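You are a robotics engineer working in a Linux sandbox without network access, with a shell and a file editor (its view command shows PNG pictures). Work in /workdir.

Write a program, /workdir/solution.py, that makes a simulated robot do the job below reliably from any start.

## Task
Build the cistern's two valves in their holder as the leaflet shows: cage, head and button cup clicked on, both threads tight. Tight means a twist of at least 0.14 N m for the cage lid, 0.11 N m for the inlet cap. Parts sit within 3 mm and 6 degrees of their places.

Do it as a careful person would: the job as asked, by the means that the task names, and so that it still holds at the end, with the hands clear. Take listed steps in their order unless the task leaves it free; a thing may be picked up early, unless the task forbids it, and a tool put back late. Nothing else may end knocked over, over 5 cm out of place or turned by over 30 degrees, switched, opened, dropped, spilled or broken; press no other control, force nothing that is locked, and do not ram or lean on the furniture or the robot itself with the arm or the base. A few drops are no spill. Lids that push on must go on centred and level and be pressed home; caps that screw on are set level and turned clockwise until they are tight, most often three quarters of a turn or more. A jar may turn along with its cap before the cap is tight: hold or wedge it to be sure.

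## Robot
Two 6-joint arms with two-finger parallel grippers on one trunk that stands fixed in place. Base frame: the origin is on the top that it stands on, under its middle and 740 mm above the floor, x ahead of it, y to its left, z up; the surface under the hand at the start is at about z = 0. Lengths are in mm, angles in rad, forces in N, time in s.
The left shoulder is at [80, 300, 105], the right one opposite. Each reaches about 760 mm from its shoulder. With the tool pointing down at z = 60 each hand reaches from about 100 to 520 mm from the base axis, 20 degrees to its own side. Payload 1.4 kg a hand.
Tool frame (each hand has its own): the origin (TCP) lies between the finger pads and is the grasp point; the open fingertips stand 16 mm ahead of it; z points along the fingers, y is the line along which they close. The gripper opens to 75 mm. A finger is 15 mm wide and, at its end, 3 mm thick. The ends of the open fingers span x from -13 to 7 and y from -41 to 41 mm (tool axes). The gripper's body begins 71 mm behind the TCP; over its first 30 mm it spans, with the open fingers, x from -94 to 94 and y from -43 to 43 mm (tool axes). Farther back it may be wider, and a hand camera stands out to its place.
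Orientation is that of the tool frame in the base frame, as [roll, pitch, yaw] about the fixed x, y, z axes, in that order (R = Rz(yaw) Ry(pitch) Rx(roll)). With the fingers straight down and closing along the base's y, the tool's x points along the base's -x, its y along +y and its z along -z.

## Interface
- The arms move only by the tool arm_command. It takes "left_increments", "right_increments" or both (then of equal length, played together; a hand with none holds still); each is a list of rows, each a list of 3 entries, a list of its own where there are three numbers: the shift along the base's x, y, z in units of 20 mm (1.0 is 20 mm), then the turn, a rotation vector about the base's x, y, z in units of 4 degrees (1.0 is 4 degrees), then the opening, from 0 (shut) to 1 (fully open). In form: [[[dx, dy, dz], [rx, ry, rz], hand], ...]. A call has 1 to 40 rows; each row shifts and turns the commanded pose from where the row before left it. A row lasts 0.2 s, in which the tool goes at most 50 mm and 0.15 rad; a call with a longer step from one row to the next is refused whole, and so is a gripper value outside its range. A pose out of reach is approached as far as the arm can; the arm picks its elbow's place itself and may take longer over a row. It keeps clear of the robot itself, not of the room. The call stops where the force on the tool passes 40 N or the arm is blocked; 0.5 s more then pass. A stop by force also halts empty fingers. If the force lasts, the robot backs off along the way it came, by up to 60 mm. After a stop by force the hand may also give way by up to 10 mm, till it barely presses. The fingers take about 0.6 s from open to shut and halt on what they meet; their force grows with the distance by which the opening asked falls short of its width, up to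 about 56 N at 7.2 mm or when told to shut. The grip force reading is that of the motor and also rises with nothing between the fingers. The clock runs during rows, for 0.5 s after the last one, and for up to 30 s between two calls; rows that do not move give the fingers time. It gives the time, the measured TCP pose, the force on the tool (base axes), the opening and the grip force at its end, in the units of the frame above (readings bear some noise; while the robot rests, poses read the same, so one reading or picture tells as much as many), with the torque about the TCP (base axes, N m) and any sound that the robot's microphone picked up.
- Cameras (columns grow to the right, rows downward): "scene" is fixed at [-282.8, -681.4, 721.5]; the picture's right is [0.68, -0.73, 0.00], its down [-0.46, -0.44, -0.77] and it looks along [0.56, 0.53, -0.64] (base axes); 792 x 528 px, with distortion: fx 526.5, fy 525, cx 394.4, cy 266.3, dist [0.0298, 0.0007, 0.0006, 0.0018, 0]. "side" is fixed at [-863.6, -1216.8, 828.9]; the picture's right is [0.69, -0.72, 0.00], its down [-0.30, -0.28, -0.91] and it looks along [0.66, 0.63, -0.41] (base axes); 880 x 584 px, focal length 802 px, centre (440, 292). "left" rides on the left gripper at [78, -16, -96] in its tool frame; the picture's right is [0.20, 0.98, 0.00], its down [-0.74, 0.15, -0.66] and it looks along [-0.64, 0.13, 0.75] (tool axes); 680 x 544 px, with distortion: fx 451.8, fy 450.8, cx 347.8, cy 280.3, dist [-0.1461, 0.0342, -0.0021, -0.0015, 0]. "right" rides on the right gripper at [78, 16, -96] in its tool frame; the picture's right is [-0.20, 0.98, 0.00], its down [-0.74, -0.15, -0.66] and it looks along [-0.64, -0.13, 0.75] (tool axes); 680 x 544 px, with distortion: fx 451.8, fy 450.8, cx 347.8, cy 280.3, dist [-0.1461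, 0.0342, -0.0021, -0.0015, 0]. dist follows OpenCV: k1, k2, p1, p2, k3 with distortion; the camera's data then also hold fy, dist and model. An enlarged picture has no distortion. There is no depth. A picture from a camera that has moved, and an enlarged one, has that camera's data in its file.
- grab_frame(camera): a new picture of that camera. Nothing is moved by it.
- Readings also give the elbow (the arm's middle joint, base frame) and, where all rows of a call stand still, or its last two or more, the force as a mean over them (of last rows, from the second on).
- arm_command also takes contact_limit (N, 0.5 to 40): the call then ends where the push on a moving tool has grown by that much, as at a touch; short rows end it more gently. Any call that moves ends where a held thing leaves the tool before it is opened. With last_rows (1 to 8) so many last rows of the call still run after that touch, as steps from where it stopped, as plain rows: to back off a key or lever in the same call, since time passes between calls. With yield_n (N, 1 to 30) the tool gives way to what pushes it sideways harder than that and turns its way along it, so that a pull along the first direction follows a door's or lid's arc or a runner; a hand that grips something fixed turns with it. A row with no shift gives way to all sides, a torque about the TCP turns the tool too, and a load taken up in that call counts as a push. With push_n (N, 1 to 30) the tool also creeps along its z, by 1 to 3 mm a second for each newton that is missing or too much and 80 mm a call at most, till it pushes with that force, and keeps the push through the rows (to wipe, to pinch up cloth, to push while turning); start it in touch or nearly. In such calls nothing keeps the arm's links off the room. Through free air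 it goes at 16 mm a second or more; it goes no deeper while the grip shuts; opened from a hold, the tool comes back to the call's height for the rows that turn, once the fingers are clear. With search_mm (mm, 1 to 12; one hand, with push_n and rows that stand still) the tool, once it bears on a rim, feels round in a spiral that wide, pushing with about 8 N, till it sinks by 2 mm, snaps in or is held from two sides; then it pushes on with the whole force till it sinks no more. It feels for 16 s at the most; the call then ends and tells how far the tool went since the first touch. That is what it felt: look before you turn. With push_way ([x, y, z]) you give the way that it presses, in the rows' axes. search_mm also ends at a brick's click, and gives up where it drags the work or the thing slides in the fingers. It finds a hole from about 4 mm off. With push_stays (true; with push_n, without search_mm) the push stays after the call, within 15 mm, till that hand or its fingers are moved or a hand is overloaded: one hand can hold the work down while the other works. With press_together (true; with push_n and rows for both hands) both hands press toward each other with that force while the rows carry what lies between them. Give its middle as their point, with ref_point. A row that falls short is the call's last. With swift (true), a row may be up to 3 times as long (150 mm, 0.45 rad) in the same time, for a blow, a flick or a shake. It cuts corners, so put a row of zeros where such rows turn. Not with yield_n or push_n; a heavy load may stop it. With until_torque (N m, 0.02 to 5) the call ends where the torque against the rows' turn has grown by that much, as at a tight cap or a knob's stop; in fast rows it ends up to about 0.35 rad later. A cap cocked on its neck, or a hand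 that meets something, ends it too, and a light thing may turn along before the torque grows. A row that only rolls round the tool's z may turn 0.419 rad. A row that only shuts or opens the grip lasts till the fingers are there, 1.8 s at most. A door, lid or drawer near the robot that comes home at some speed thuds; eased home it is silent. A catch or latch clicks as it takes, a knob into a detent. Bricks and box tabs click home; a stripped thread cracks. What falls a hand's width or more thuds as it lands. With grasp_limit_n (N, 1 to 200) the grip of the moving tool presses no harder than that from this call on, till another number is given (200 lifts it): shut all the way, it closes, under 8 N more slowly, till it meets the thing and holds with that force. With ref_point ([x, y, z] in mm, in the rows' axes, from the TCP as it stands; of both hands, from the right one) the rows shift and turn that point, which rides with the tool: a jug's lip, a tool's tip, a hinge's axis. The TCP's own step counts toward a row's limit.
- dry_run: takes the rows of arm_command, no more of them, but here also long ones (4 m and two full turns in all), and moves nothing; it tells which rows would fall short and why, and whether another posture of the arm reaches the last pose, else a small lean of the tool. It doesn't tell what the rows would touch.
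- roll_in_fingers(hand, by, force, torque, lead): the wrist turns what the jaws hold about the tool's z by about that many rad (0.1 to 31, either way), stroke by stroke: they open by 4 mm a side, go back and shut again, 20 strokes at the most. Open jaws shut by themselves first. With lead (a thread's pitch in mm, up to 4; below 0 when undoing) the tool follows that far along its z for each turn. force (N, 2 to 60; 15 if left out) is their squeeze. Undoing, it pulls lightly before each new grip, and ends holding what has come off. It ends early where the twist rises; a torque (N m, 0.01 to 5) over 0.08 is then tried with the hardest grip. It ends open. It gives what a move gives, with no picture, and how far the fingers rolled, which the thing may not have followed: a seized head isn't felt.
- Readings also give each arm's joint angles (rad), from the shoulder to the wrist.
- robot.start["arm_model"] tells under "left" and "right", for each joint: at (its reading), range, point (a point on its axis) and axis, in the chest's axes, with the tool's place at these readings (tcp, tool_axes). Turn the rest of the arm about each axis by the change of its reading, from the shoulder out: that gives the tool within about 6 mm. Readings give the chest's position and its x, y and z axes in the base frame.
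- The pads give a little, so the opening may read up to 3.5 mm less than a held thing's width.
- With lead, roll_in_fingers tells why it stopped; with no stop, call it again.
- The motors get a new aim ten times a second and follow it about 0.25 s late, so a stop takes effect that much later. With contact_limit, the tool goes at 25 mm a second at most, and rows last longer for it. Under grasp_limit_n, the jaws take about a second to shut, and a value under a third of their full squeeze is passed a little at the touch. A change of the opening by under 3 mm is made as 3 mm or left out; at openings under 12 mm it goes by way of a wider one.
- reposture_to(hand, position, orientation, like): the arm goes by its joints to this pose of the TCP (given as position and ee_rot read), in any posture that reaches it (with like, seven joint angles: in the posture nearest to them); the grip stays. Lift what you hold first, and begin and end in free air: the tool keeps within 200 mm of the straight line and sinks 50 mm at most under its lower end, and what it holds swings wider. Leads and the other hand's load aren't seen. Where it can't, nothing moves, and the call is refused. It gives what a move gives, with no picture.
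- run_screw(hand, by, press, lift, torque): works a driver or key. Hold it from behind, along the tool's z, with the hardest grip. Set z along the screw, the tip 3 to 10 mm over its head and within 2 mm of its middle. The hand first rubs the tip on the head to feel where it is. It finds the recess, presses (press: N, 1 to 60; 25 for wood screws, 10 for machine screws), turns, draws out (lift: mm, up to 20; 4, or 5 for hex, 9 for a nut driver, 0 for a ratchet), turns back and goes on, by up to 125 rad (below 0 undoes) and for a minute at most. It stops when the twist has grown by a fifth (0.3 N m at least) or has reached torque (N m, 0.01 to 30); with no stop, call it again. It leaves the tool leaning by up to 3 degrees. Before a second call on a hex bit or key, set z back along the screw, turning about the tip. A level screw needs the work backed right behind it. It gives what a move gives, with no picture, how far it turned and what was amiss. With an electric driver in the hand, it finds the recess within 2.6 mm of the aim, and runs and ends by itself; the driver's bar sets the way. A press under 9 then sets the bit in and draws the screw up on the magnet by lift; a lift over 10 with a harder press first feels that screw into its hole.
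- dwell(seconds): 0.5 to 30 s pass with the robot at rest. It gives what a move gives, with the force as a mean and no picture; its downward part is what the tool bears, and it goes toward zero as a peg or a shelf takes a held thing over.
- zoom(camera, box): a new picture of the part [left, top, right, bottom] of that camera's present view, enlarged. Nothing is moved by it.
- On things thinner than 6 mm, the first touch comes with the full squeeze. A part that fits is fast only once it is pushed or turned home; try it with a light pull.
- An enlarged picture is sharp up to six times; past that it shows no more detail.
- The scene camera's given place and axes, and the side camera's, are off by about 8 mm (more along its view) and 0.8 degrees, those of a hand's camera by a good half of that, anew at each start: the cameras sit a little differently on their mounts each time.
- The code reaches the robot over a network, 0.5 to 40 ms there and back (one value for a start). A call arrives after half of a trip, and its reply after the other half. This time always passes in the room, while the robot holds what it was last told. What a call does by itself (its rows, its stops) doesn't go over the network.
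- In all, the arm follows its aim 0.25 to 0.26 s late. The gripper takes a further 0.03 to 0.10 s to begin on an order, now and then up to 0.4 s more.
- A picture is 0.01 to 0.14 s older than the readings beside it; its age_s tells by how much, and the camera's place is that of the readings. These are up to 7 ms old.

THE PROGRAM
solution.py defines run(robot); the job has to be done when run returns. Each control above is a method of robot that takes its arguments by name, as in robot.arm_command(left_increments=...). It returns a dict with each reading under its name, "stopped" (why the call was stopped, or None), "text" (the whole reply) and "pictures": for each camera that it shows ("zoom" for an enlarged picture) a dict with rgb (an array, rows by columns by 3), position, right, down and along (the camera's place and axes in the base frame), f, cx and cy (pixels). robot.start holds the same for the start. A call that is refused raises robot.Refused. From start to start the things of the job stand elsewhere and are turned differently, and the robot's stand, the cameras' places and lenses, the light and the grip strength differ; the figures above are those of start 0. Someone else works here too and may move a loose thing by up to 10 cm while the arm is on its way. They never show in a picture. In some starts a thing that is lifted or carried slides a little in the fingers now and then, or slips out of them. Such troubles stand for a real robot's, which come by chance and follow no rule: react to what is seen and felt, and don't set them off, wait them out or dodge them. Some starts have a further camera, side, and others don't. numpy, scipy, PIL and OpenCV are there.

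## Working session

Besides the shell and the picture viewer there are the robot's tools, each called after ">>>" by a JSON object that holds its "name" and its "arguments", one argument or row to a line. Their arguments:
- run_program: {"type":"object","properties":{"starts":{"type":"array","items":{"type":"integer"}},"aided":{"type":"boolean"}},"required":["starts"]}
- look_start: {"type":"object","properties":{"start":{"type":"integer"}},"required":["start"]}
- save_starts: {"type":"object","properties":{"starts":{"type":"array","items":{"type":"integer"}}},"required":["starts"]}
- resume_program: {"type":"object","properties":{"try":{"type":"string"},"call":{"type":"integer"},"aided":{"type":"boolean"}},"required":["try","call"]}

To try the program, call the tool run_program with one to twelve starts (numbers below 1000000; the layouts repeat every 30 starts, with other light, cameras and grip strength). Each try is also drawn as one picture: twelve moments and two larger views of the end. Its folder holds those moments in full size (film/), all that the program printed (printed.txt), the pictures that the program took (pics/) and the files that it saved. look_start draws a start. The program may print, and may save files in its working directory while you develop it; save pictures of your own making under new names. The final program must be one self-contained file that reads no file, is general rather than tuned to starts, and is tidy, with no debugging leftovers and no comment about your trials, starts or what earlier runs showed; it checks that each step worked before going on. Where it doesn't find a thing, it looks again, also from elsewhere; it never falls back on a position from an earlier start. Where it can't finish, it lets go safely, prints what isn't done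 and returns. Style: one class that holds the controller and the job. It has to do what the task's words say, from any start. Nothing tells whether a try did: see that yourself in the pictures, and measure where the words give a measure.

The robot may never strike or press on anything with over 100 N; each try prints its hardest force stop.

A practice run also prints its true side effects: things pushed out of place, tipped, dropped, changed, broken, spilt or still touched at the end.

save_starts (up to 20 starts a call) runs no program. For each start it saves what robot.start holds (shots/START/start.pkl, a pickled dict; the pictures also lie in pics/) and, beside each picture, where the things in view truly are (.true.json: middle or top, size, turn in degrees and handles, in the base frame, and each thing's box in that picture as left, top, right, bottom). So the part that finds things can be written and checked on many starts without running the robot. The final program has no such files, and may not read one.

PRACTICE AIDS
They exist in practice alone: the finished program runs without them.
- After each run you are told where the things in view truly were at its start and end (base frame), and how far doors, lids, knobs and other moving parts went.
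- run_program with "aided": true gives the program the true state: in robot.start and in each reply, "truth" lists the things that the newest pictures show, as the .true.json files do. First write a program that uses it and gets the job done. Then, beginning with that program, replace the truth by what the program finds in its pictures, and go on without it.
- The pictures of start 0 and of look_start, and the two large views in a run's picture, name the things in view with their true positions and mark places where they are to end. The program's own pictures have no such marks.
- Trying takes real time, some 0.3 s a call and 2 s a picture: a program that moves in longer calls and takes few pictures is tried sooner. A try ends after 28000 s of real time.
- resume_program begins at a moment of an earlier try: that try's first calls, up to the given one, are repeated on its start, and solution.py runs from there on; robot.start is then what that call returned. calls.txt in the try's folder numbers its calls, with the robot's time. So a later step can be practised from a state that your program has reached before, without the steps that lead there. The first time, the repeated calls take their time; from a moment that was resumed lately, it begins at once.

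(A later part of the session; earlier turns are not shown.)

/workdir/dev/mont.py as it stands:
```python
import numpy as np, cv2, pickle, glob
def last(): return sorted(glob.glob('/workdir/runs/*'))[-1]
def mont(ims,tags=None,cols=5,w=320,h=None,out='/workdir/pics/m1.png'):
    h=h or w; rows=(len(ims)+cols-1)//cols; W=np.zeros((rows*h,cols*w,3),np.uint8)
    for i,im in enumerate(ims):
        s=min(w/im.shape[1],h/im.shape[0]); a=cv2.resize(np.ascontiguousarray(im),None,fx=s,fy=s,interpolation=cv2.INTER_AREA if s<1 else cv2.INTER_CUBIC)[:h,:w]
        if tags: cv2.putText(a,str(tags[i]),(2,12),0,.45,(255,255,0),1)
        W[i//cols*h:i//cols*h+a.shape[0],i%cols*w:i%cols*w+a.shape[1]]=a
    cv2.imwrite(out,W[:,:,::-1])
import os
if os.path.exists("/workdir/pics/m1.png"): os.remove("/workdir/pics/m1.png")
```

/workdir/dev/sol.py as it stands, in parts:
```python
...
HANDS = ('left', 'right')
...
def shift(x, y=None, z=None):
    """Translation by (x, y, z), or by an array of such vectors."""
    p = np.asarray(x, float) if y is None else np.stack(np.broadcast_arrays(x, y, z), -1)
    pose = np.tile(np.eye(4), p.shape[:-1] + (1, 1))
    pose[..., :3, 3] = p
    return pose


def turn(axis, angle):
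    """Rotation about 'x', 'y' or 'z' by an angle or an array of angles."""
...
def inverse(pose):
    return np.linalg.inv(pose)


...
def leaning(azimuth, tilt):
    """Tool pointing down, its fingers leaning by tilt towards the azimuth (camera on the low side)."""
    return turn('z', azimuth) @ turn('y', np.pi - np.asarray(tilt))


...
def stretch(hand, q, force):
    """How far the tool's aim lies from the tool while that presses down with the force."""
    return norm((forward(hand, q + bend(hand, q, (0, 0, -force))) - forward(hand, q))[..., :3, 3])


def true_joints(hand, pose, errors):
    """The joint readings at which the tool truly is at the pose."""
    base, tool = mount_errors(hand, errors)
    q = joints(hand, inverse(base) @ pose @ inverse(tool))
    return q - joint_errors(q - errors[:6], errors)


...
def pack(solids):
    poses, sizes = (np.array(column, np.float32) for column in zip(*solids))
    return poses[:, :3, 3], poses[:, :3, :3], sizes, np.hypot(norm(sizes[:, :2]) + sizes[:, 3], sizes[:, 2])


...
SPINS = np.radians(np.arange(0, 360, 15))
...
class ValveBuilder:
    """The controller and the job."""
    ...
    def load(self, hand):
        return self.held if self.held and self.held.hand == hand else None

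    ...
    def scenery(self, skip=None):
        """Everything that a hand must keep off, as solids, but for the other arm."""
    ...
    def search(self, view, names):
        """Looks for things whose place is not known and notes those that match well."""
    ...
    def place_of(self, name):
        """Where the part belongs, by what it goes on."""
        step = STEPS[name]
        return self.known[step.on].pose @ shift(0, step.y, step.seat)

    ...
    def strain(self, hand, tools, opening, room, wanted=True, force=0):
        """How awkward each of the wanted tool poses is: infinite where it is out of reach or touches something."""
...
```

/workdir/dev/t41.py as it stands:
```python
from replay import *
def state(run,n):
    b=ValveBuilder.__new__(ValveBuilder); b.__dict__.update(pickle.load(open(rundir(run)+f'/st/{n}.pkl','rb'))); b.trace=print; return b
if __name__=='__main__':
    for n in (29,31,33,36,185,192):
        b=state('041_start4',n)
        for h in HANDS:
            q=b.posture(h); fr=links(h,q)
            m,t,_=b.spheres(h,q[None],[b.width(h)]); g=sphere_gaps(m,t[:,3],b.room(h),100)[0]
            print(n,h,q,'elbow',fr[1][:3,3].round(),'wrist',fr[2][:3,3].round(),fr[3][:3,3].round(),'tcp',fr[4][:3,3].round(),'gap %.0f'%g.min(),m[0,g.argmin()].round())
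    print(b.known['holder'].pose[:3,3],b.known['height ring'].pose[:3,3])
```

View /workdir/pics/m1.png

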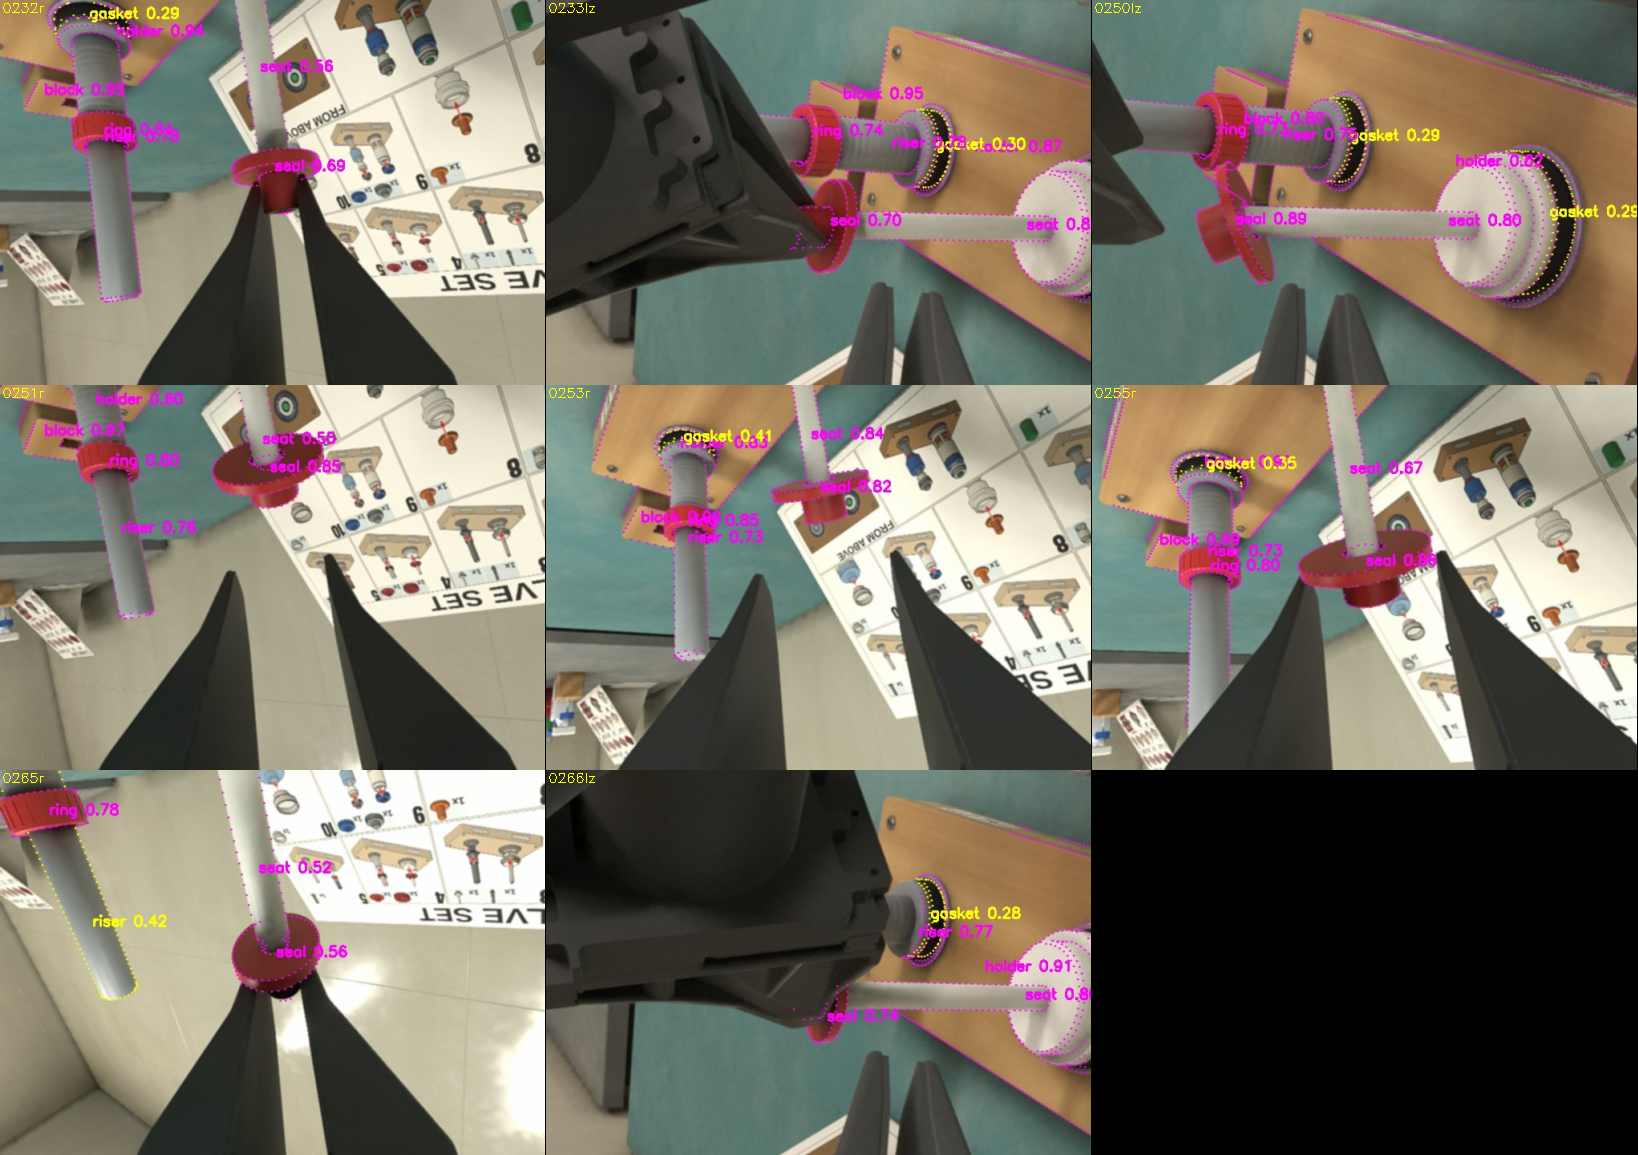

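```bash
cd /workdir/dev; cat > seal2.py <<'EOF'
import sys,glob,re
for d in sorted(g for r in sys.argv[1:] for g in glob.glob('/workdir/runs/%s*'%r)):
    t=open(d+'/out.txt').read()
    if 'CHECKPOINT height ring' in t: t=t.split('CHECKPOINT height ring')[1]
    t=t.split('CHECKPOINT flush seal')[0]; o=[]; n=0
    for l in t.split('\n')[:60]:
        if m:=re.search(r'gripped (\S+) \S+ (\S+)',l): o.append('g%.1f/%.0fN'%(float(m[1]),float(m[2])))
        elif m:=re.search(r'(start|lower) (\S+) \[(.*)\] (\S+)',l):
            x=list(map(float,m[3].split())); n+=1
            if x[2]>62 and (n%2 or n<3): o.append('%.0f:%.0f/%.0f'%(float(m[2]),x[2],float(m[4])))
        elif m:=re.search(r'  off deg\[(.*)\] mm\[(.*)\]',l): a=list(map(float,m[1].split())); o.append('OFF %.0fd z%s'%((a[0]**2+a[1]**2)**.5,m[2].split()[2])); break
        elif m:=re.search(r'held.*off (\S+) (\S+) (\S+) (\S+)',l): o.append('(%s %s)'%(m[1],m[4])) if float(m[4])<103 else 0
    print(d[-11:],*o)
EOF
python seal2.py 050 051 052
```

```text
050_start10 g6.8/56N (0.1d 27.8) (0.1d 6.2) OFF 1d z0.7
050_start14 g7.3/17N (1.1d 24.4) (0.5d 6.2) OFF 0d z2.7
050_start15 g6.8/36N (0.3d 27.5) (0.3d 7.0) OFF 1d z0.1
050_start17 g7.0/6N (0.5d 27.8) (0.2d 7.2) (0.2d 7.3) (0.2d 7.4) OFF 0d z1.3
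050_start18 g7.0/12N (0.5d 27.8) (0.1d 7.2) OFF 1d z1.7
050_start22 g6.3/12N (0.7d 28.0) (0.1d 7.6) OFF 0d z1.7
050_start23 g7.0/42N (0.3d 26.4) (0.3d 7.0) OFF 0d z1.6
/050_start5 g6.7/25N (0.1d 28.6) (0.1d 6.6) OFF 0d z1.5
/050_start6 g6.4/40N (0.3d 28.9) (0.2d 6.5) (0.2d 8.2) OFF 0d z1.5
051_start11 g15.8/12N (0.2d 98.8) 4:97/16 8:96/17 7:93/17 11:91/17 13:84/17 OFF 0d z-0.3
051_start14 g13.7/8N (1.3d 98.9) 4:99/15 8:97/15 7:94/17 11:92/18 14:86/18 14:65/18 OFF 1d z-0.1
051_start15 g15.6/9N (0.2d 99.5) 4:97/16 3:94/18 4:92/18 10:84/18 OFF 1d z-0.2
051_start17 g14.0/13N (0.8d 99.5) 4:97/14 3:97/15 7:92/18 9:91/18 12:90/18 20:85/18 21:80/18 26:79/18 OFF 33d z95.9
051_start18 g15.4/11N (0.7d 99.1) 4:97/16 8:96/16 12:91/17 13:86/17 14:65/17 OFF 1d z-0.3
051_start19 g16.8/10N (1.6d 99.1) 4:96/18 3:96/18 7:94/18 8:92/18 10:89/18 13:82/18 OFF 1d z-0.2
051_start24 g16.9/12N (0.7d 99.4) 4:98/17 8:95/17 7:93/17 13:90/17 16:88/17 15:73/17 OFF 1d z-0.4
051_start26 g15.4/11N (0.3d 99.2) 4:97/17 3:95/17 5:93/17 8:84/17 OFF 1d z0.1
051_start27 g15.5/11N (0.5d 99.3) 4:98/16 8:96/16 7:93/18 11:87/18 12:68/18 OFF 2d z0.3
051_start28 g13.8/12N (4.7d 99.3) 4:98/16 3:95/18 5:93/18 8:82/18 OFF 1d z0.4
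051_start29 g14.8/12N (1.0d 99.9) 4:99/15 8:96/18 6:94/18 13:91/18 16:88/18 16:75/18 OFF 1d z0.6
/051_start6 g14.3/12N g13.1/11N (1.5d 100.3) 4:97/13 OFF 7d z99.4
052_start60 g15.4/10N (0.2d 99.2) 4:97/16 3:96/17 5:94/17 11:90/17 13:83/17 12:64/17 OFF 1d z-0.4
052_start61 g15.4/11N g15.4/10N g17.1/7N g12.9/14N (3.9d 99.2) 4:97/12 3:95/12 5:93/12 11:91/12 14:86/12 18:82/13 20:74/16 27:72/16 OFF 40d z96.8
052_start62 g11.7/20N (3.3d 100.2) 4:100/12 8:99/11 12:95/12 14:92/12 17:90/12 18:81/12 23:75/16 30:74/17 OFF 44d z97.7
052_start63 g14.1/13N g11.7/22N (2.9d 100.4) 4:95/12 2:96/11 6:87/12
052_start64 g16.8/8N g16.5/8N (1.5d 99.0) 4:99/16 8:98/16 12:94/17 14:92/17 16:84/17 OFF 1d z0.2
052_start65 g14.6/12N (0.6d 99.3) 4:96/16 3:93/18 4:90/18 8:86/18 16:83/18 18:76/17 24:74/17 32:70/17 OFF 5d z27.3
052_start66 g15.6/11N
052_start67 g15.4/12N g11.9/14N (0.8d 100.5) 4:99/12 8:98/12 12:97/12 11:89/17 14:87/17 22:81/17 23:80/17 31:79/17 OFF 7d z88.
052_start68 g12.0/11N (6.0d 100.6) 4:99/12 3:98/11 OFF 57d z97.2
052_start69 g16.7/13N (2.5d 97.6) 4:96/19 8:95/19 12:92/19 13:89/19 16:83/19 19:76/19 24:74/19 OFF 2d z0.1
052_start70 g16.8/12N (1.8d 99.3) 4:98/17 8:94/17 6:92/17 10:80/17 OFF 2d z0.3
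052_start78 g16.2/13N (0.7d 98.8) 4:97/16 3:96/17 7:94/17 8:90/17 14:86/17 12:65/17 OFF 2d z-0.1
```

```bash
cd /workdir/dev; export OMP_NUM_THREADS=1; cat e_seal.py e_res.py e_job.py; cat > t56.py <<'EOF'
from t41 import *
name='flush seal'; seen=set()
for d in sorted(glob.glob('/workdir/runs/0[45]*/ck_height_ring.pkl'))[::-1]:
    run=d.split('/')[-2]; lay=int(run.split('start')[1])%30
    if lay in seen or run[:3]=='050': continue
    seen.add(lay)
    b=ValveBuilder.__new__(ValveBuilder); b.__dict__.update(pickle.load(open(d,'rb')))
    place=b.place_of(name); holds=turn('z',SPINS)@shift(0,0,8.8)@leaning(0,np.pi/2)@shift(0,0,-3)
    room=pack(b.scenery(name)); tools=place@shift(0,0,[124,100,76])[:,None]@holds; o=[]
    for hand in HANDS:
        c=b.strain(hand,tools,27,room,force=18).max(0); i=c.argmin()
        q=true_joints(hand,tools[1,i],b.errors[hand])
        o.append('%s n%d c%.1f az%d st%d'%(hand[0],np.isfinite(c).sum(),c.min(),np.degrees(np.arctan2(tools[1,i][1,2],tools[1,i][0,2])),stretch(hand,q,18)) if np.isfinite(c.min()) else hand[0]+' -')
    print(lay,place[:2,3].round(),*o)
EOF
python t56.py | sort -n
```

```text
def seal_exp(b,robot):
    name='flush seal'; G=(8,20,40)[int(abs(robot.start['left_position'][0]*10))%3]
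    plan=b.plan(name); b.pick(name,plan)
    if plan.rest is not None: b.put_down(plan.rest); plan=b.plan(name); b.pick(name,plan)
    held=b.held; hand=held.hand; b.trace('VARIANT',G,plan)
    place,drop=b.set_on()
    def pos(): return (inverse(place)@b.held_pose())[:3,3]
    b.carry_to(place@shift(0,0,100),pace=.15); b.trace('at tip',pos(),b.width(hand))
    b.set_opening(hand,23.6); b.carry_to(place@shift(0,0,98),.9); b.trace('opened',pos(),b.width(hand))
    b.measure_held(apply(place,(0,0,105)))
    b.set_opening(hand,0,grasp_limit_n=G); b.trace('regrip',pos(),b.width(hand))
    b.measure_held(apply(place,(0,0,105)))
    b.trace('RESULT',b.lower(place,np.inf,70,3.5,4)); b.bear_on(place,2); b.measure_held(apply(place,(0,0,75)))
    for g,goal in ((40,50),(20,30),(8,10)):
        b.set_opening(hand,23.6); b.set_opening(hand,0,grasp_limit_n=g)
        b.trace('RESULT',g,b.lower(place,np.inf,goal,3.5,6)); b.bear_on(place,2)
    b.measure_held(apply(place,(0,0,20)))
def job(b,robot):
    b.leave_start(); b.survey(['holder','large gasket','valve seat','flush seal'],36)
    b.survey(b.missing(),12)
    for n in ('large gasket','valve seat'): b.build_in(n)
    if 'flush seal' not in b.known: b.find('flush seal')
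    seal_exp(b,robot)
def run(robot):
    b=Dev(robot); guarded(b,lambda:job(b,robot))
def run(robot):
    b=Dev(robot,STATE); guarded(b,b.build)
def run(robot):
    b=Dev(robot); guarded(b,lambda:(b.look_round(),b.build()))
0 [ 381. -114.] l n9 c0.5 az-7 st123 r n7 c0.3 az-7 st104
1 [ 388. -263.] l n8 c2.3 az-114 st143 r n7 c0.8 az-39 st70
2 [ 383. -257.] l n6 c1.7 az-113 st137 r n4 c0.8 az-38 st71
3 [ 378. -154.] l n9 c0.6 az-109 st112 r n7 c0.4 az-19 st81
4 [407. 339.] l n7 c0.5 az-38 st78 r n3 c24.9 az36 st231
5 [380. 153.] l n7 c0.5 az19 st81 r n6 c0.6 az4 st121
6 [455. 109.] l n8 c0.3 az-70 st99 r n6 c0.8 az-10 st116
7 [ 391. -249.] l n8 c2.5 az-5 st146 r n7 c0.8 az54 st70
8 [ 387. -150.] l n9 c0.6 az-103 st122 r n7 c0.5 az61 st96
9 [ 387. -154.] l n9 c0.6 az-105 st121 r n7 c0.3 az-15 st87
10 [383. 153.] l n8 c0.3 az16 st87 r n6 c0.6 az1 st115
11 [ 395. -156.] l n9 c0.7 az-103 st124 r n7 c0.4 az61 st86
12 [ 380. -156.] l n9 c0.6 az-105 st122 r n7 c0.4 az-15 st86
13 [340. -61.] l n7 c0.2 az-10 st108 r n5 c0.4 az4 st101
14 [ 381. -253.] l n7 c2.2 az-2 st141 r n5 c1.0 az42 st98
15 [ 389. -252.] l n8 c2.2 az-6 st142 r n7 c0.6 az-36 st76
16 [396. 241.] l n7 c0.6 az33 st71 r n6 c2.0 az3 st141
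17 [383. -60.] l n8 c0.4 az-89 st120 r n6 c0.2 az0 st109
18 [384. 141.] l n7 c0.5 az6 st112 r n7 c0.9 az6 st130
19 [388. 156.] l n8 c0.4 az18 st85 r n6 c0.6 az3 st121
20 [383. 346.] l n6 c0.7 az-34 st71 r n3 c26.7 az40 st238
21 [ 395. -157.] l n9 c0.7 az1 st114 r n7 c0.4 az61 st89
22 [383. 151.] l n7 c0.5 az8 st109 r n6 c1.0 az8 st131
23 [ 331. -109.] l n9 c0.3 az-10 st107 r n6 c0.8 az-10 st70
24 [382. 348.] l n6 c0.6 az-33 st78 r n3 c26.9 az41 st238
25 [ 390. -151.] l n8 c0.7 az-108 st117 r n6 c0.4 az-18 st82
26 [ 397. -152.] l n6 c1.4 az-2 st123 r n7 c0.4 az-17 st82
27 [ 383. -255.] l n8 c2.5 az-112 st146 r n6 c0.9 az52 st68
28 [384. 242.] l n7 c0.8 az-55 st70 r n6 c2.0 az4 st140
29 [387.  41.] l n8 c0.2 az1 st101 r n6 c0.2 az1 st114
```

```bash
cd /workdir/dev; for a in "61 225 310" "64 240 275" "63 192 275" "66 283 330"; do set -- $a; echo "== $1"; awk -v a=$2 -v b=$3 '$1>=a && $1<=b' ../runs/052_start$1/out.txt | grep -v lower | cut -c1-150; done; python - <<'EOF'
from mont import *
import glob
fs=[f for r,a,b in (('66',290,326),('63',250,266),('64',246,256)) for f in sorted(glob.glob(f'/workdir/runs/052_start{r}/v/*.jpg')) if a<=int(f.split('/')[-1][:4])<=b]
print(len(fs))
mont([cv2.imread(f)[:480,:,::-1] for f in fs],[f.split('/')[-3][-2:]+' '+f.split('/')[-1][:-4] for f in fs],5,330,233)
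EOF
```

```text
== 61
225 check 0.79 0.79
225   off deg[-0.4  0.6 -0. ] mm[ 0.2 -0.2 -0.2]
225 CHECKPOINT height ring t280 c39
227 plan flush seal cost 6.1 left h12 t44 open 43 rest (array([490.,   0.]), array([0., 0., 1.]))
237 gripped 15.40 18.60 10.60
239  held l 0.78 dg 0.6d 0.5 
244  held l 0.74 dg 0.1d 0.3 
250 plan flush seal cost 2.8 right h12 t44 open 43 rest None
260 gripped 15.40 18.60 10.30
262  held r 0.78 dg 0.6d 0.4 
262 SETBACK flush seal it cannot be set down with this hold
265  held r 0.77 dg 0.3d 0.0 
265 SETBACK flush seal it cannot be set down with this hold
268  held r 0.78 dg 0.2d 0.4 
273  held r 0.74 dg 0.0d 0.1 
278 plan flush seal cost 2.8 right h12 t44 open 43 rest None
287 gripped 17.10 18.60 7.00
289  held r 0.81 dg 0.3d 0.7 
289 SETBACK flush seal it cannot be set down with this hold
292  held r 0.83 dg 0.2d 0.1 
292 SETBACK flush seal it cannot be set down with this hold
295  held r 0.83 dg 0.1d 0.0 
300  held r 0.80 dg 0.4d 0.1 
305 plan flush seal cost 3.5 right h12 t44 open 43 rest None
== 64
243 check 0.81 0.82
243   off deg[-0.6 -0.4 -0. ] mm[ 0.2 -0.1 -0.2]
243 CHECKPOINT height ring t369 c57
244 plan flush seal cost 3.0 left h12 t44 open 43 rest None
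250 gripped 16.80 18.60 8.40
252  held l 0.75 dg 0.6d 0.9 
252 SETBACK flush seal it cannot be set down with this hold
256  held l 0.74 dg 0.5d 0.3 
256 SETBACK flush seal it cannot be set down with this hold
260  held l 0.74 dg 0.5d 0.1 
263 forget flush float False
265  held l 0.75 dg 0.5d 0.5 
271 plan flush seal cost 2.7 left h12 t44 open 43 rest None
== 63
192 check 0.78 0.84
192   off deg[ 0.  -0.3  0. ] mm[-0.3  0.3 -0.2]
192 CHECKPOINT height ring t266 c64
193 DRY left hand would fall short: row 9 (row 9: the arm would meet the other arm; short by 5.0 mm and 0.0 rad; no cl
194 DRY left hand would fall short: row 9 (row 9: the arm would meet the other arm; short by 13.0 mm and 0.0 rad; no c
194 plan flush seal cost 6.2 left h12 t44 open 43 rest (array([270.,   0.]), array([0., 0., 1.]))
204 gripped 14.10 18.60 13.20
206 forget lift tube False
206  held l 0.82 dg 0.3d 0.2 
211  held l 0.81 dg 0.4d 0.3 
216 plan flush seal cost 2.9 right h12 t44 open 43 rest None
227 gripped 11.70 18.60 21.50
229  held r 0.79 dg 1.2d 0.7 
232  held r 0.84 lz 0.77 dg 0.5d 0.2 off 0.9d -1.9 0.9 130.2
235  held r 0.84 lz 0.74 dg 0.2d 0.6 off 0.2d -2.1 -1.0 105.6
238  held r 0.85 lz 0.75 dg 0.2d 0.1 off 0.3d -0.6 -0.5 105.8
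245  held r 0.76 lz 0.75 dg 2.7d 1.3 off 2.9d -1.0 0.1 100.4
249 down 83.54 0.00
253 check 0.17 0.16
253 askew 0.22 0.14
253 SETBACK flush seal it does not show on its place
261 check 0.17 0.14
261 askew 0.23 0.11
263 forget flush seal True
263 SETBACK flush seal no hand can take it
266 forget flush seal True
266 SETBACK flush seal no hand can take it
268 forget flush seal True
268 SETBACK flush seal no hand can take it
270 forget flush seal True
270 SETBACK flush seal no hand can take it
273 forget flush seal True
273 SETBACK flush seal no hand can take it
== 66
283 check 0.72 0.77
283   off deg[0.8 1.  0. ] mm[0.2 0.5 0.1]
283 CHECKPOINT height ring t340 c43
284 DRY right hand would fall short: row 9 (row 9: the arm would meet the robot's body; short by 45.0 mm and 0.0 rad; 
285 DRY right hand would fall short: row 9 (row 9: the arm would meet the robot's body; short by 45.0 mm and 0.0 rad; 
286 DRY right hand would fall short: (row 8: the arm would meet the other arm; short by 17.0 mm and 0.017 rad; no clea
287 DRY right hand would fall short: row 9 (row 9: the arm would meet the robot's body; short by 39.0 mm and 0.0 rad; 
288 DRY right hand would fall short: (row 8: the arm would meet the robot's body; short by 4.0 mm and 0.0 rad; no clea
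289 DRY right hand would fall short: row 9 (row 9: the arm would meet the robot's body; short by 7.0 mm and 0.0 rad; n
291 plan flush seal cost 7.1 right h12 t35 open 43 rest (array([ 290., -140.]), array([0., 0., 1.]))
302 gripped 15.60 18.60 11.40
304  held r 0.73 dg 0.7d 0.9 
309  held r 0.75 dg 0.8d 0.3 
319 plan flush seal cost 3.1 left h12 t44 open 43 rest None
324 forget flush seal False
324 SETBACK flush seal it is no longer where it was
22
```

View /workdir/pics/m1.png

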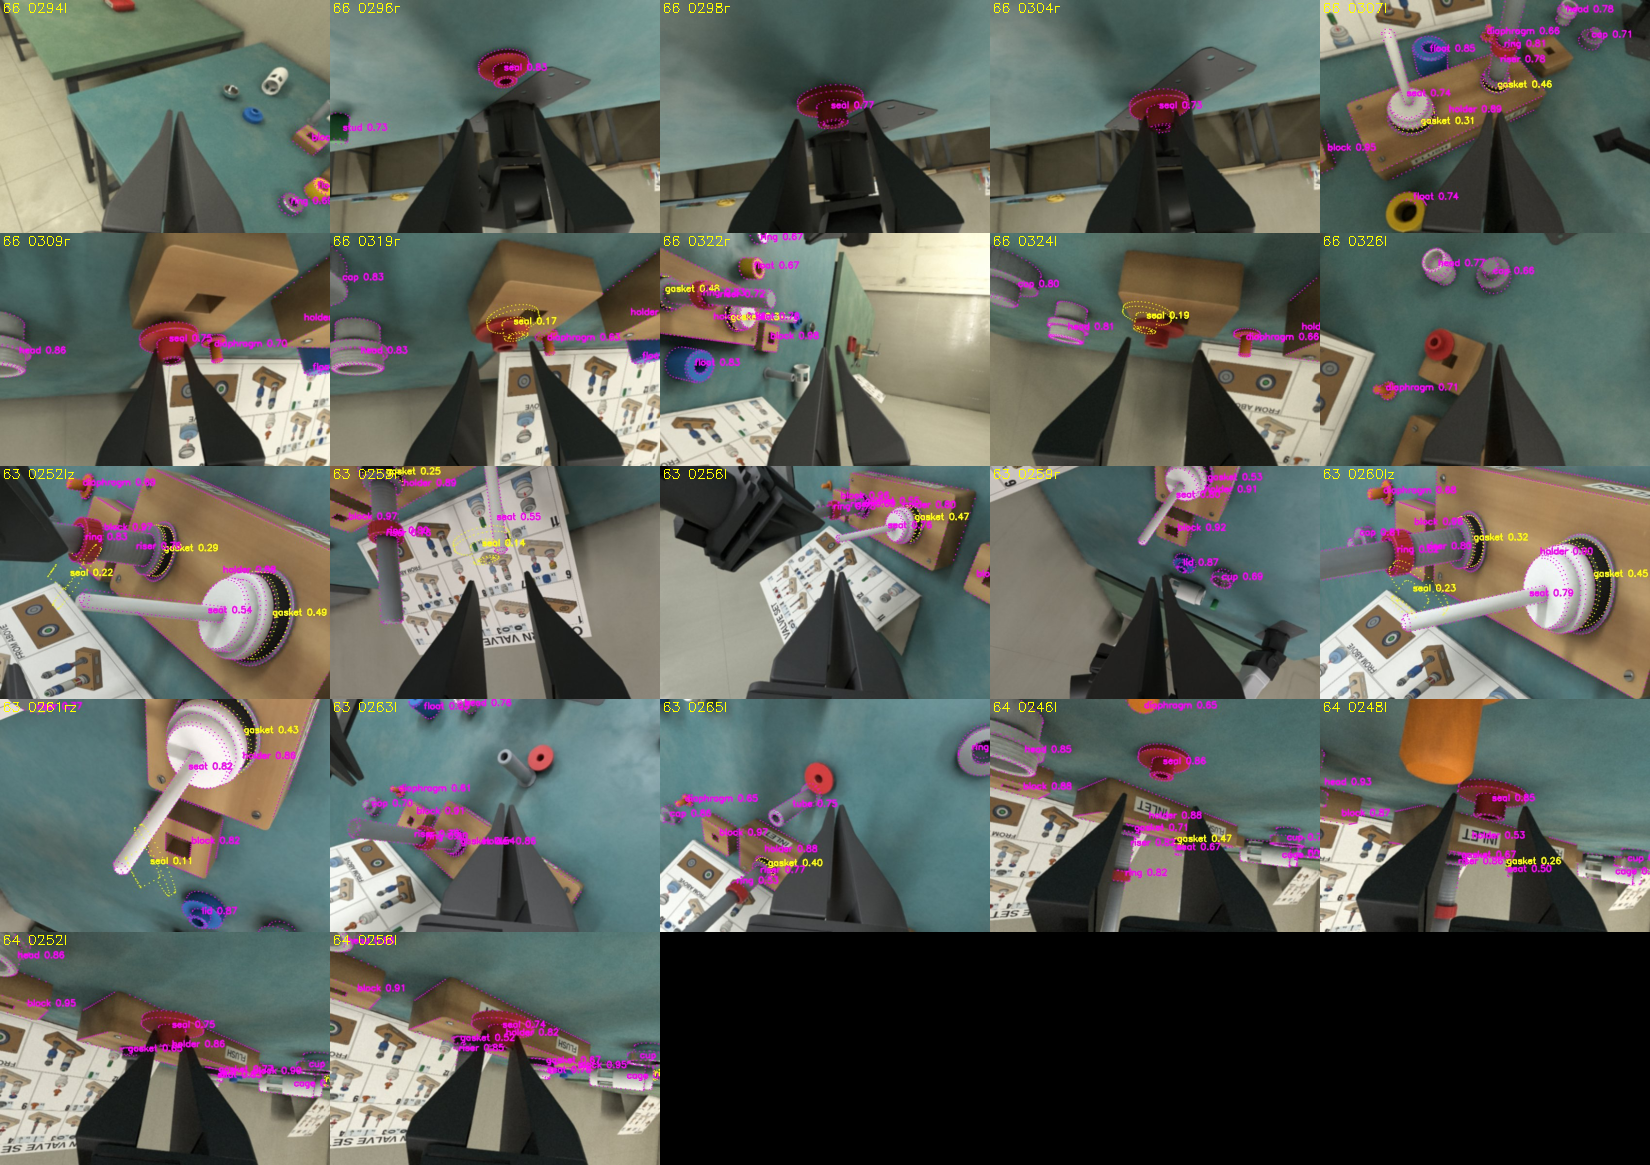

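```bash
cd /workdir/dev; grep -n -E "forget|known" ../runs/052_start66/out.txt | cut -c1-700 | head; python - <<'EOF'
from t41 import *
for tag in ('survey','large_gasket','small_gasket','inlet_riser','valve_seat','height_ring'):
    b=load('052_start66',tag); H=inverse(b.known['holder'].pose)
    print(tag,[(n,(H@t.pose)[:3,3],t.hits,round(t.quality,2)) for n,t in b.known.items() if 'block' in n],list(b.last_seen))
EOF
for a in "61 1000 1130" "69 130 320" ; do set -- $a; echo "== $1"; awk -v a=$2 -v b=$3 '$1>=a && $1<=b' ../runs/052_start$1/out.txt | cut -c1-120 | awk '/lower/{printf "%s:%s,%s,%s,%s ",$3,$4,$5,$6,$7; next}{print}'; done | cut -c1-600
```

```text
1:22 known block 3 0.79 [468 147  13]; float 6 0.91 [417 225  18]; lid 5 0.91 [638 350  14]; diaphragm 4 0.86 [ 403 -131   13]; holder 7 0.94 [408  59  20]; block 5 0.99 [584 192  13]; seat 4 0.77 [541 243  77]; float 5 0.86 [476 -16  24]; ring 2 0.80 [299 111   7]; seal 1 0.75 [137 216   8]; gasket 4 0.83 [319 242   5]; ring 4 0.73 [369 298  11]; cup 3 0.66 [718 418  14]; head 1 0.77 [ 252 -257   19]; cap 2 0.71 [ 189 -207   15]; gasket 2 0.82 [338 478   6]; riser 1 0.80 [138  -1  15]; stud 1 0.62 [248 377  15]; cage 1 0.79 [834 252  27]; tube 1 0.79 [678 149  43] MISSING [] leaflet (array([188.,  27.]), np.float64(-1.0))
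4:27 forget large gasket False
34:95 forget inlet riser True
36:99 forget inlet riser True
119:324 forget flush seal False
125:396 forget flush seal True
133:492 forget flush seal True
135:496 forget flush seal True
140:559 forget flush seal True
survey [('inlet block', array([-19.91, 104.45,   0.16]), 3, np.float64(0.79)), ('flush block', array([ 29.9 , 217.93,   0.02]), 5, np.float64(0.99))] []
large_gasket [('inlet block', array([-19.74, 103.91,   0.12]), 4, np.float64(0.79)), ('flush block', array([ 30.1 , 218.05,  -0.43]), 16, np.float64(0.99))] []
small_gasket [('inlet block', array([-19.86, 104.79,   0.16]), 5, np.float64(0.79)), ('flush block', array([ 30.03, 218.26,  -0.38]), 19, np.float64(0.99))] []
inlet_riser [('inlet block', array([-19.82, 104.85,   0.31]), 6, np.float64(0.79)), ('flush block', array([ 30.07, 218.36,  -0.24]), 22, np.float64(0.99))] []
valve_seat [('inlet block', array([-19.77, 104.8 ,   0.28]), 6, np.float64(0.79)), ('flush block', array([ 30.1 , 218.23,  -0.17]), 36, np.float64(0.99))] []
height_ring [('inlet block', array([-19.79, 104.79,   0.23]), 8, np.float64(0.86)), ('flush block', array([ 30.09, 218.23,  -0.18]), 38, np.float64(0.99))] []
== 61
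0:[,5.8,0.9,27.1] 4:[,2.8,1.,26.1] 8:[,1.2,0.5,25.5] 0:[,5.7,1.8,26.8] 4:[,3.1,1.8,25.9] 8:[,1.2,0.9,24.9] 0:[,3.7,1.2,26.7] 4:[,1.7,1.5,25.7] 8:[-1.5,0.2,24.6],48.70 1027 SETBACK button cup it does not go on
1030  held r 0.54 dg 1.3d 0.4 
1036  held r 0.57 lz 0.30 dg 0.1d 0.5 off 2.7d -0.3 2.8 25.8
1044  held r 0.62 lz 0.34 dg 0.7d 0.7 off 1.9d 5.2 -1.5 25.4
1052  held r 0.60 lz 0.33 dg 0.1d 0.1 off 2.6d 6.2 -2.3 25.4
1060  held r 0.61 lz 0.37 dg 0.2d 0.3 off 2.4d 7.4 -3.7 25.9
0:[,8.2,3.5,26.3] 4:[,2.8,2.,25.3] 8:[,0.4,1.7,24.3] 0:[,3.9,2.4,25.9] 4:[,1.6,2.3,25.1] 8:[-0.5,1.7,24.,] 0:[,6.6,1.5,26.2] 4:[,3.9,1.6,25.4] 8:[,0.9,0.8,23.9] 0:[,5.3,2.8,25.9] 4:[,2.,2.4,24.8] 8:[-0.4,1.7,23.7],48.70 0:[,3.9,3.1,25.7] 4:[-0.4,2.3,24.6],48.70 8:[-2.,1.7,23.1],48.70 0:[,4.2,2.5,25.6] 4:[,2.5,1.9,24.7] 8:[,0.5,1.4,23.5] 1114  held r 0.50 lz 0.38 dg 0.0d 0.0 off 2.9d 0.6 1.1 25.1
1122  held r 0.59 lz 0.33 dg 0.6d 1.0 off 2.8d 3.9 -3.1 25.1
1130  held r 0.58 lz 0.37 dg 0.2d 0.5 off 2.5d 6.6 -4.7 25.2
== 69
130  held l 0.43 rz -1.00 dg 0.0d 0.0 off 0.5d 0.3 -1.4 32.8
138  held l 0.43 rz -1.00 dg 0.0d 0.0 off 0.7d 0.3 -1.8 31.8
146  held l 0.44 rz -1.00 dg 0.0d 0.0 off 0.6d 0.1 -1.8 32.1
0:[,2.9,-4.5,29.2] 4:[,0.4,-4.9,27.5] 0:[,1.5,-5.2,30. 4:[,0.4,-4.8,27.6] 0:[,1.2,-5.1,29.2] 4:[-0.3,-5.1,28.,] 153 TEXT stopped in row 3 (left hand): the arm was blocked; the commanded pose is now the measured one
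8:[,2.9,-5.9,32.3] 0:[,0.2,-2.4,32.2] 4:[-2.1,-2.2,28.4],19.70 0:[,0.2,-1.6,30. 4:[-1.2,-1.3,28.2],19.70 0:[-1.3,-2.3,30.5],19.70 4:[-2.3,-1.5,28.5],19.70 0:[-0.9,-1.7,30.2],19.70 4:[-2.5,-1.5,27.7],19.70 0:[-0.3,-1.3,30.2],19.70 4:[-2.7,-1.1,28.3],19.70 0:[-0.5,-1.2,29.6],19.70 4:[-2.5,-1.3,28.1],19.70 175 TEXT stopped in row 3 (left hand): the arm was blocked; the commanded pose is now the measured one
8:[-0.9,-2.6,32.4],19.70 0:[,1.1,-1.6,31. 4:[-1.1,-2.4,28.,] 0:[,0.9,-2.2,30.3] 4:[-0.6,-2.2,27.5],19.70 0:[,0.2,-2.4,30.1] 4:[-0.7,-2.2,27.8],19.70 0:[,1.3,-2.,29.6] 4:[-0.8,-2.2,27.9],19.70 0:[,0.5,-2.4,30. 4:[-0.7,-1.8,27.9],19.70 0:[,0.5,-2.3,29.6] 4:[-0.2,-2.1,28.,] 0:[-0.4,-3.4,30.4],19.70 4:[-1.2,-2.2,27.7],19.70 0:[-0.3,-2.9,29.2],19.70 4:[-1.3,-2.5,28.3],19.70 200 TEXT stopped in row 3 (left hand): the arm was blocked; the commanded pose is now the measured one
8:[,1.,-4.,32.5] 0:[-1.3,-1.3,31.2],20.10 4:[-7.3,5.1,14.3],20.10 218  held l 0.35 rz 0.27 dg 0.0d 0.0 off 2.1d -5.0 4.5 46.1
226  held l 0.37 rz 0.56 dg 2.0d 5.5 off 1.7d -1.0 -2.9 34.7
234  held l 0.73 rz 0.76 dg 7.9d 7.6 off 0.6d -0.2 0.2 26.1
242  held l 0.77 rz 0.77 dg 0.7d 1.4 off 0.4d 0.2 0.4 36.5
248  held l 0.76 rz 0.75 dg 0.4d 0.5 off 0.3d -0.4 -0.4 29.0
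0:[,1.2,-0.7,27. 4:[-2.7,1.1,18.,] 0:[,1.6,1.2,19.1] 4:[-4.1,2.6,3.2],20.10 0:[-1.6,1.7,-0.,] 254   press 4.50 -3.15 [-0.8  3.4  4. ]
256 TEXT stopped in row 1 (left hand): the arm was blocked; the commanded pose is now the measured one
259 down -0.61 0.00
263 check 0.80 0.76
263   off deg[-1.6  1.5  0. ] mm[-2.9 -2.6  2.9]
263 SETBACK inlet riser it is not right down
263 plan inlet riser cost 1.4 left h97 t75 open 45 rest None
272 gripped 20.10 21.00 40.40
274  held l 0.57 dg 1.0d 2.1 
277  held l 0.61 rz 0.75 dg 2.8d 1.2 off 0.8d -2.8 0.7 46.4
285  held l 0.61 rz 0.74 dg 0.8d 1.0 off 0.2d -0.4 -0.4 36.3
289  held l 0.62 rz 0.76 dg 1.8d 0.3 off 0.3d -1.4 -0.3 28.0
297  held l 0.62 rz 0.78 dg 0.1d 0.2 off 0.1d -1.4 -1.1 25.6
300  held l 0.64 rz 0.78 dg 0.1d 0.2 off 0.2d -1.2 -0.5 27.2
0:[-0.7,-0.7,24.9],20.10 4:[-2.5,0.6,17.6],20.10 0:[,0.4,0.1,18.9] 4:[-3.2,1.1,8.6],20.10 0:[-1.7,0.7,2.9],20.10 0.00:[-1.1,1.,3.6],20.10 4.00:[-1.9,1.5,-2.4],20.10 308   press 5.52 -3.64 [-1.   2.2  4.1]
309 TEXT stopped in row 3 (left hand): the arm was blocked; the commanded pose is now the measured one
312 down -0.65 0.00
316 check 0.76 0.78
316   off deg[-1.5  1.5  0. ] mm[-3.  -2.5  2.9]
316 SETBACK inlet riser it is not right down
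316 plan inlet riser cost 1.6 right h67 t65 open 50 rest None
```

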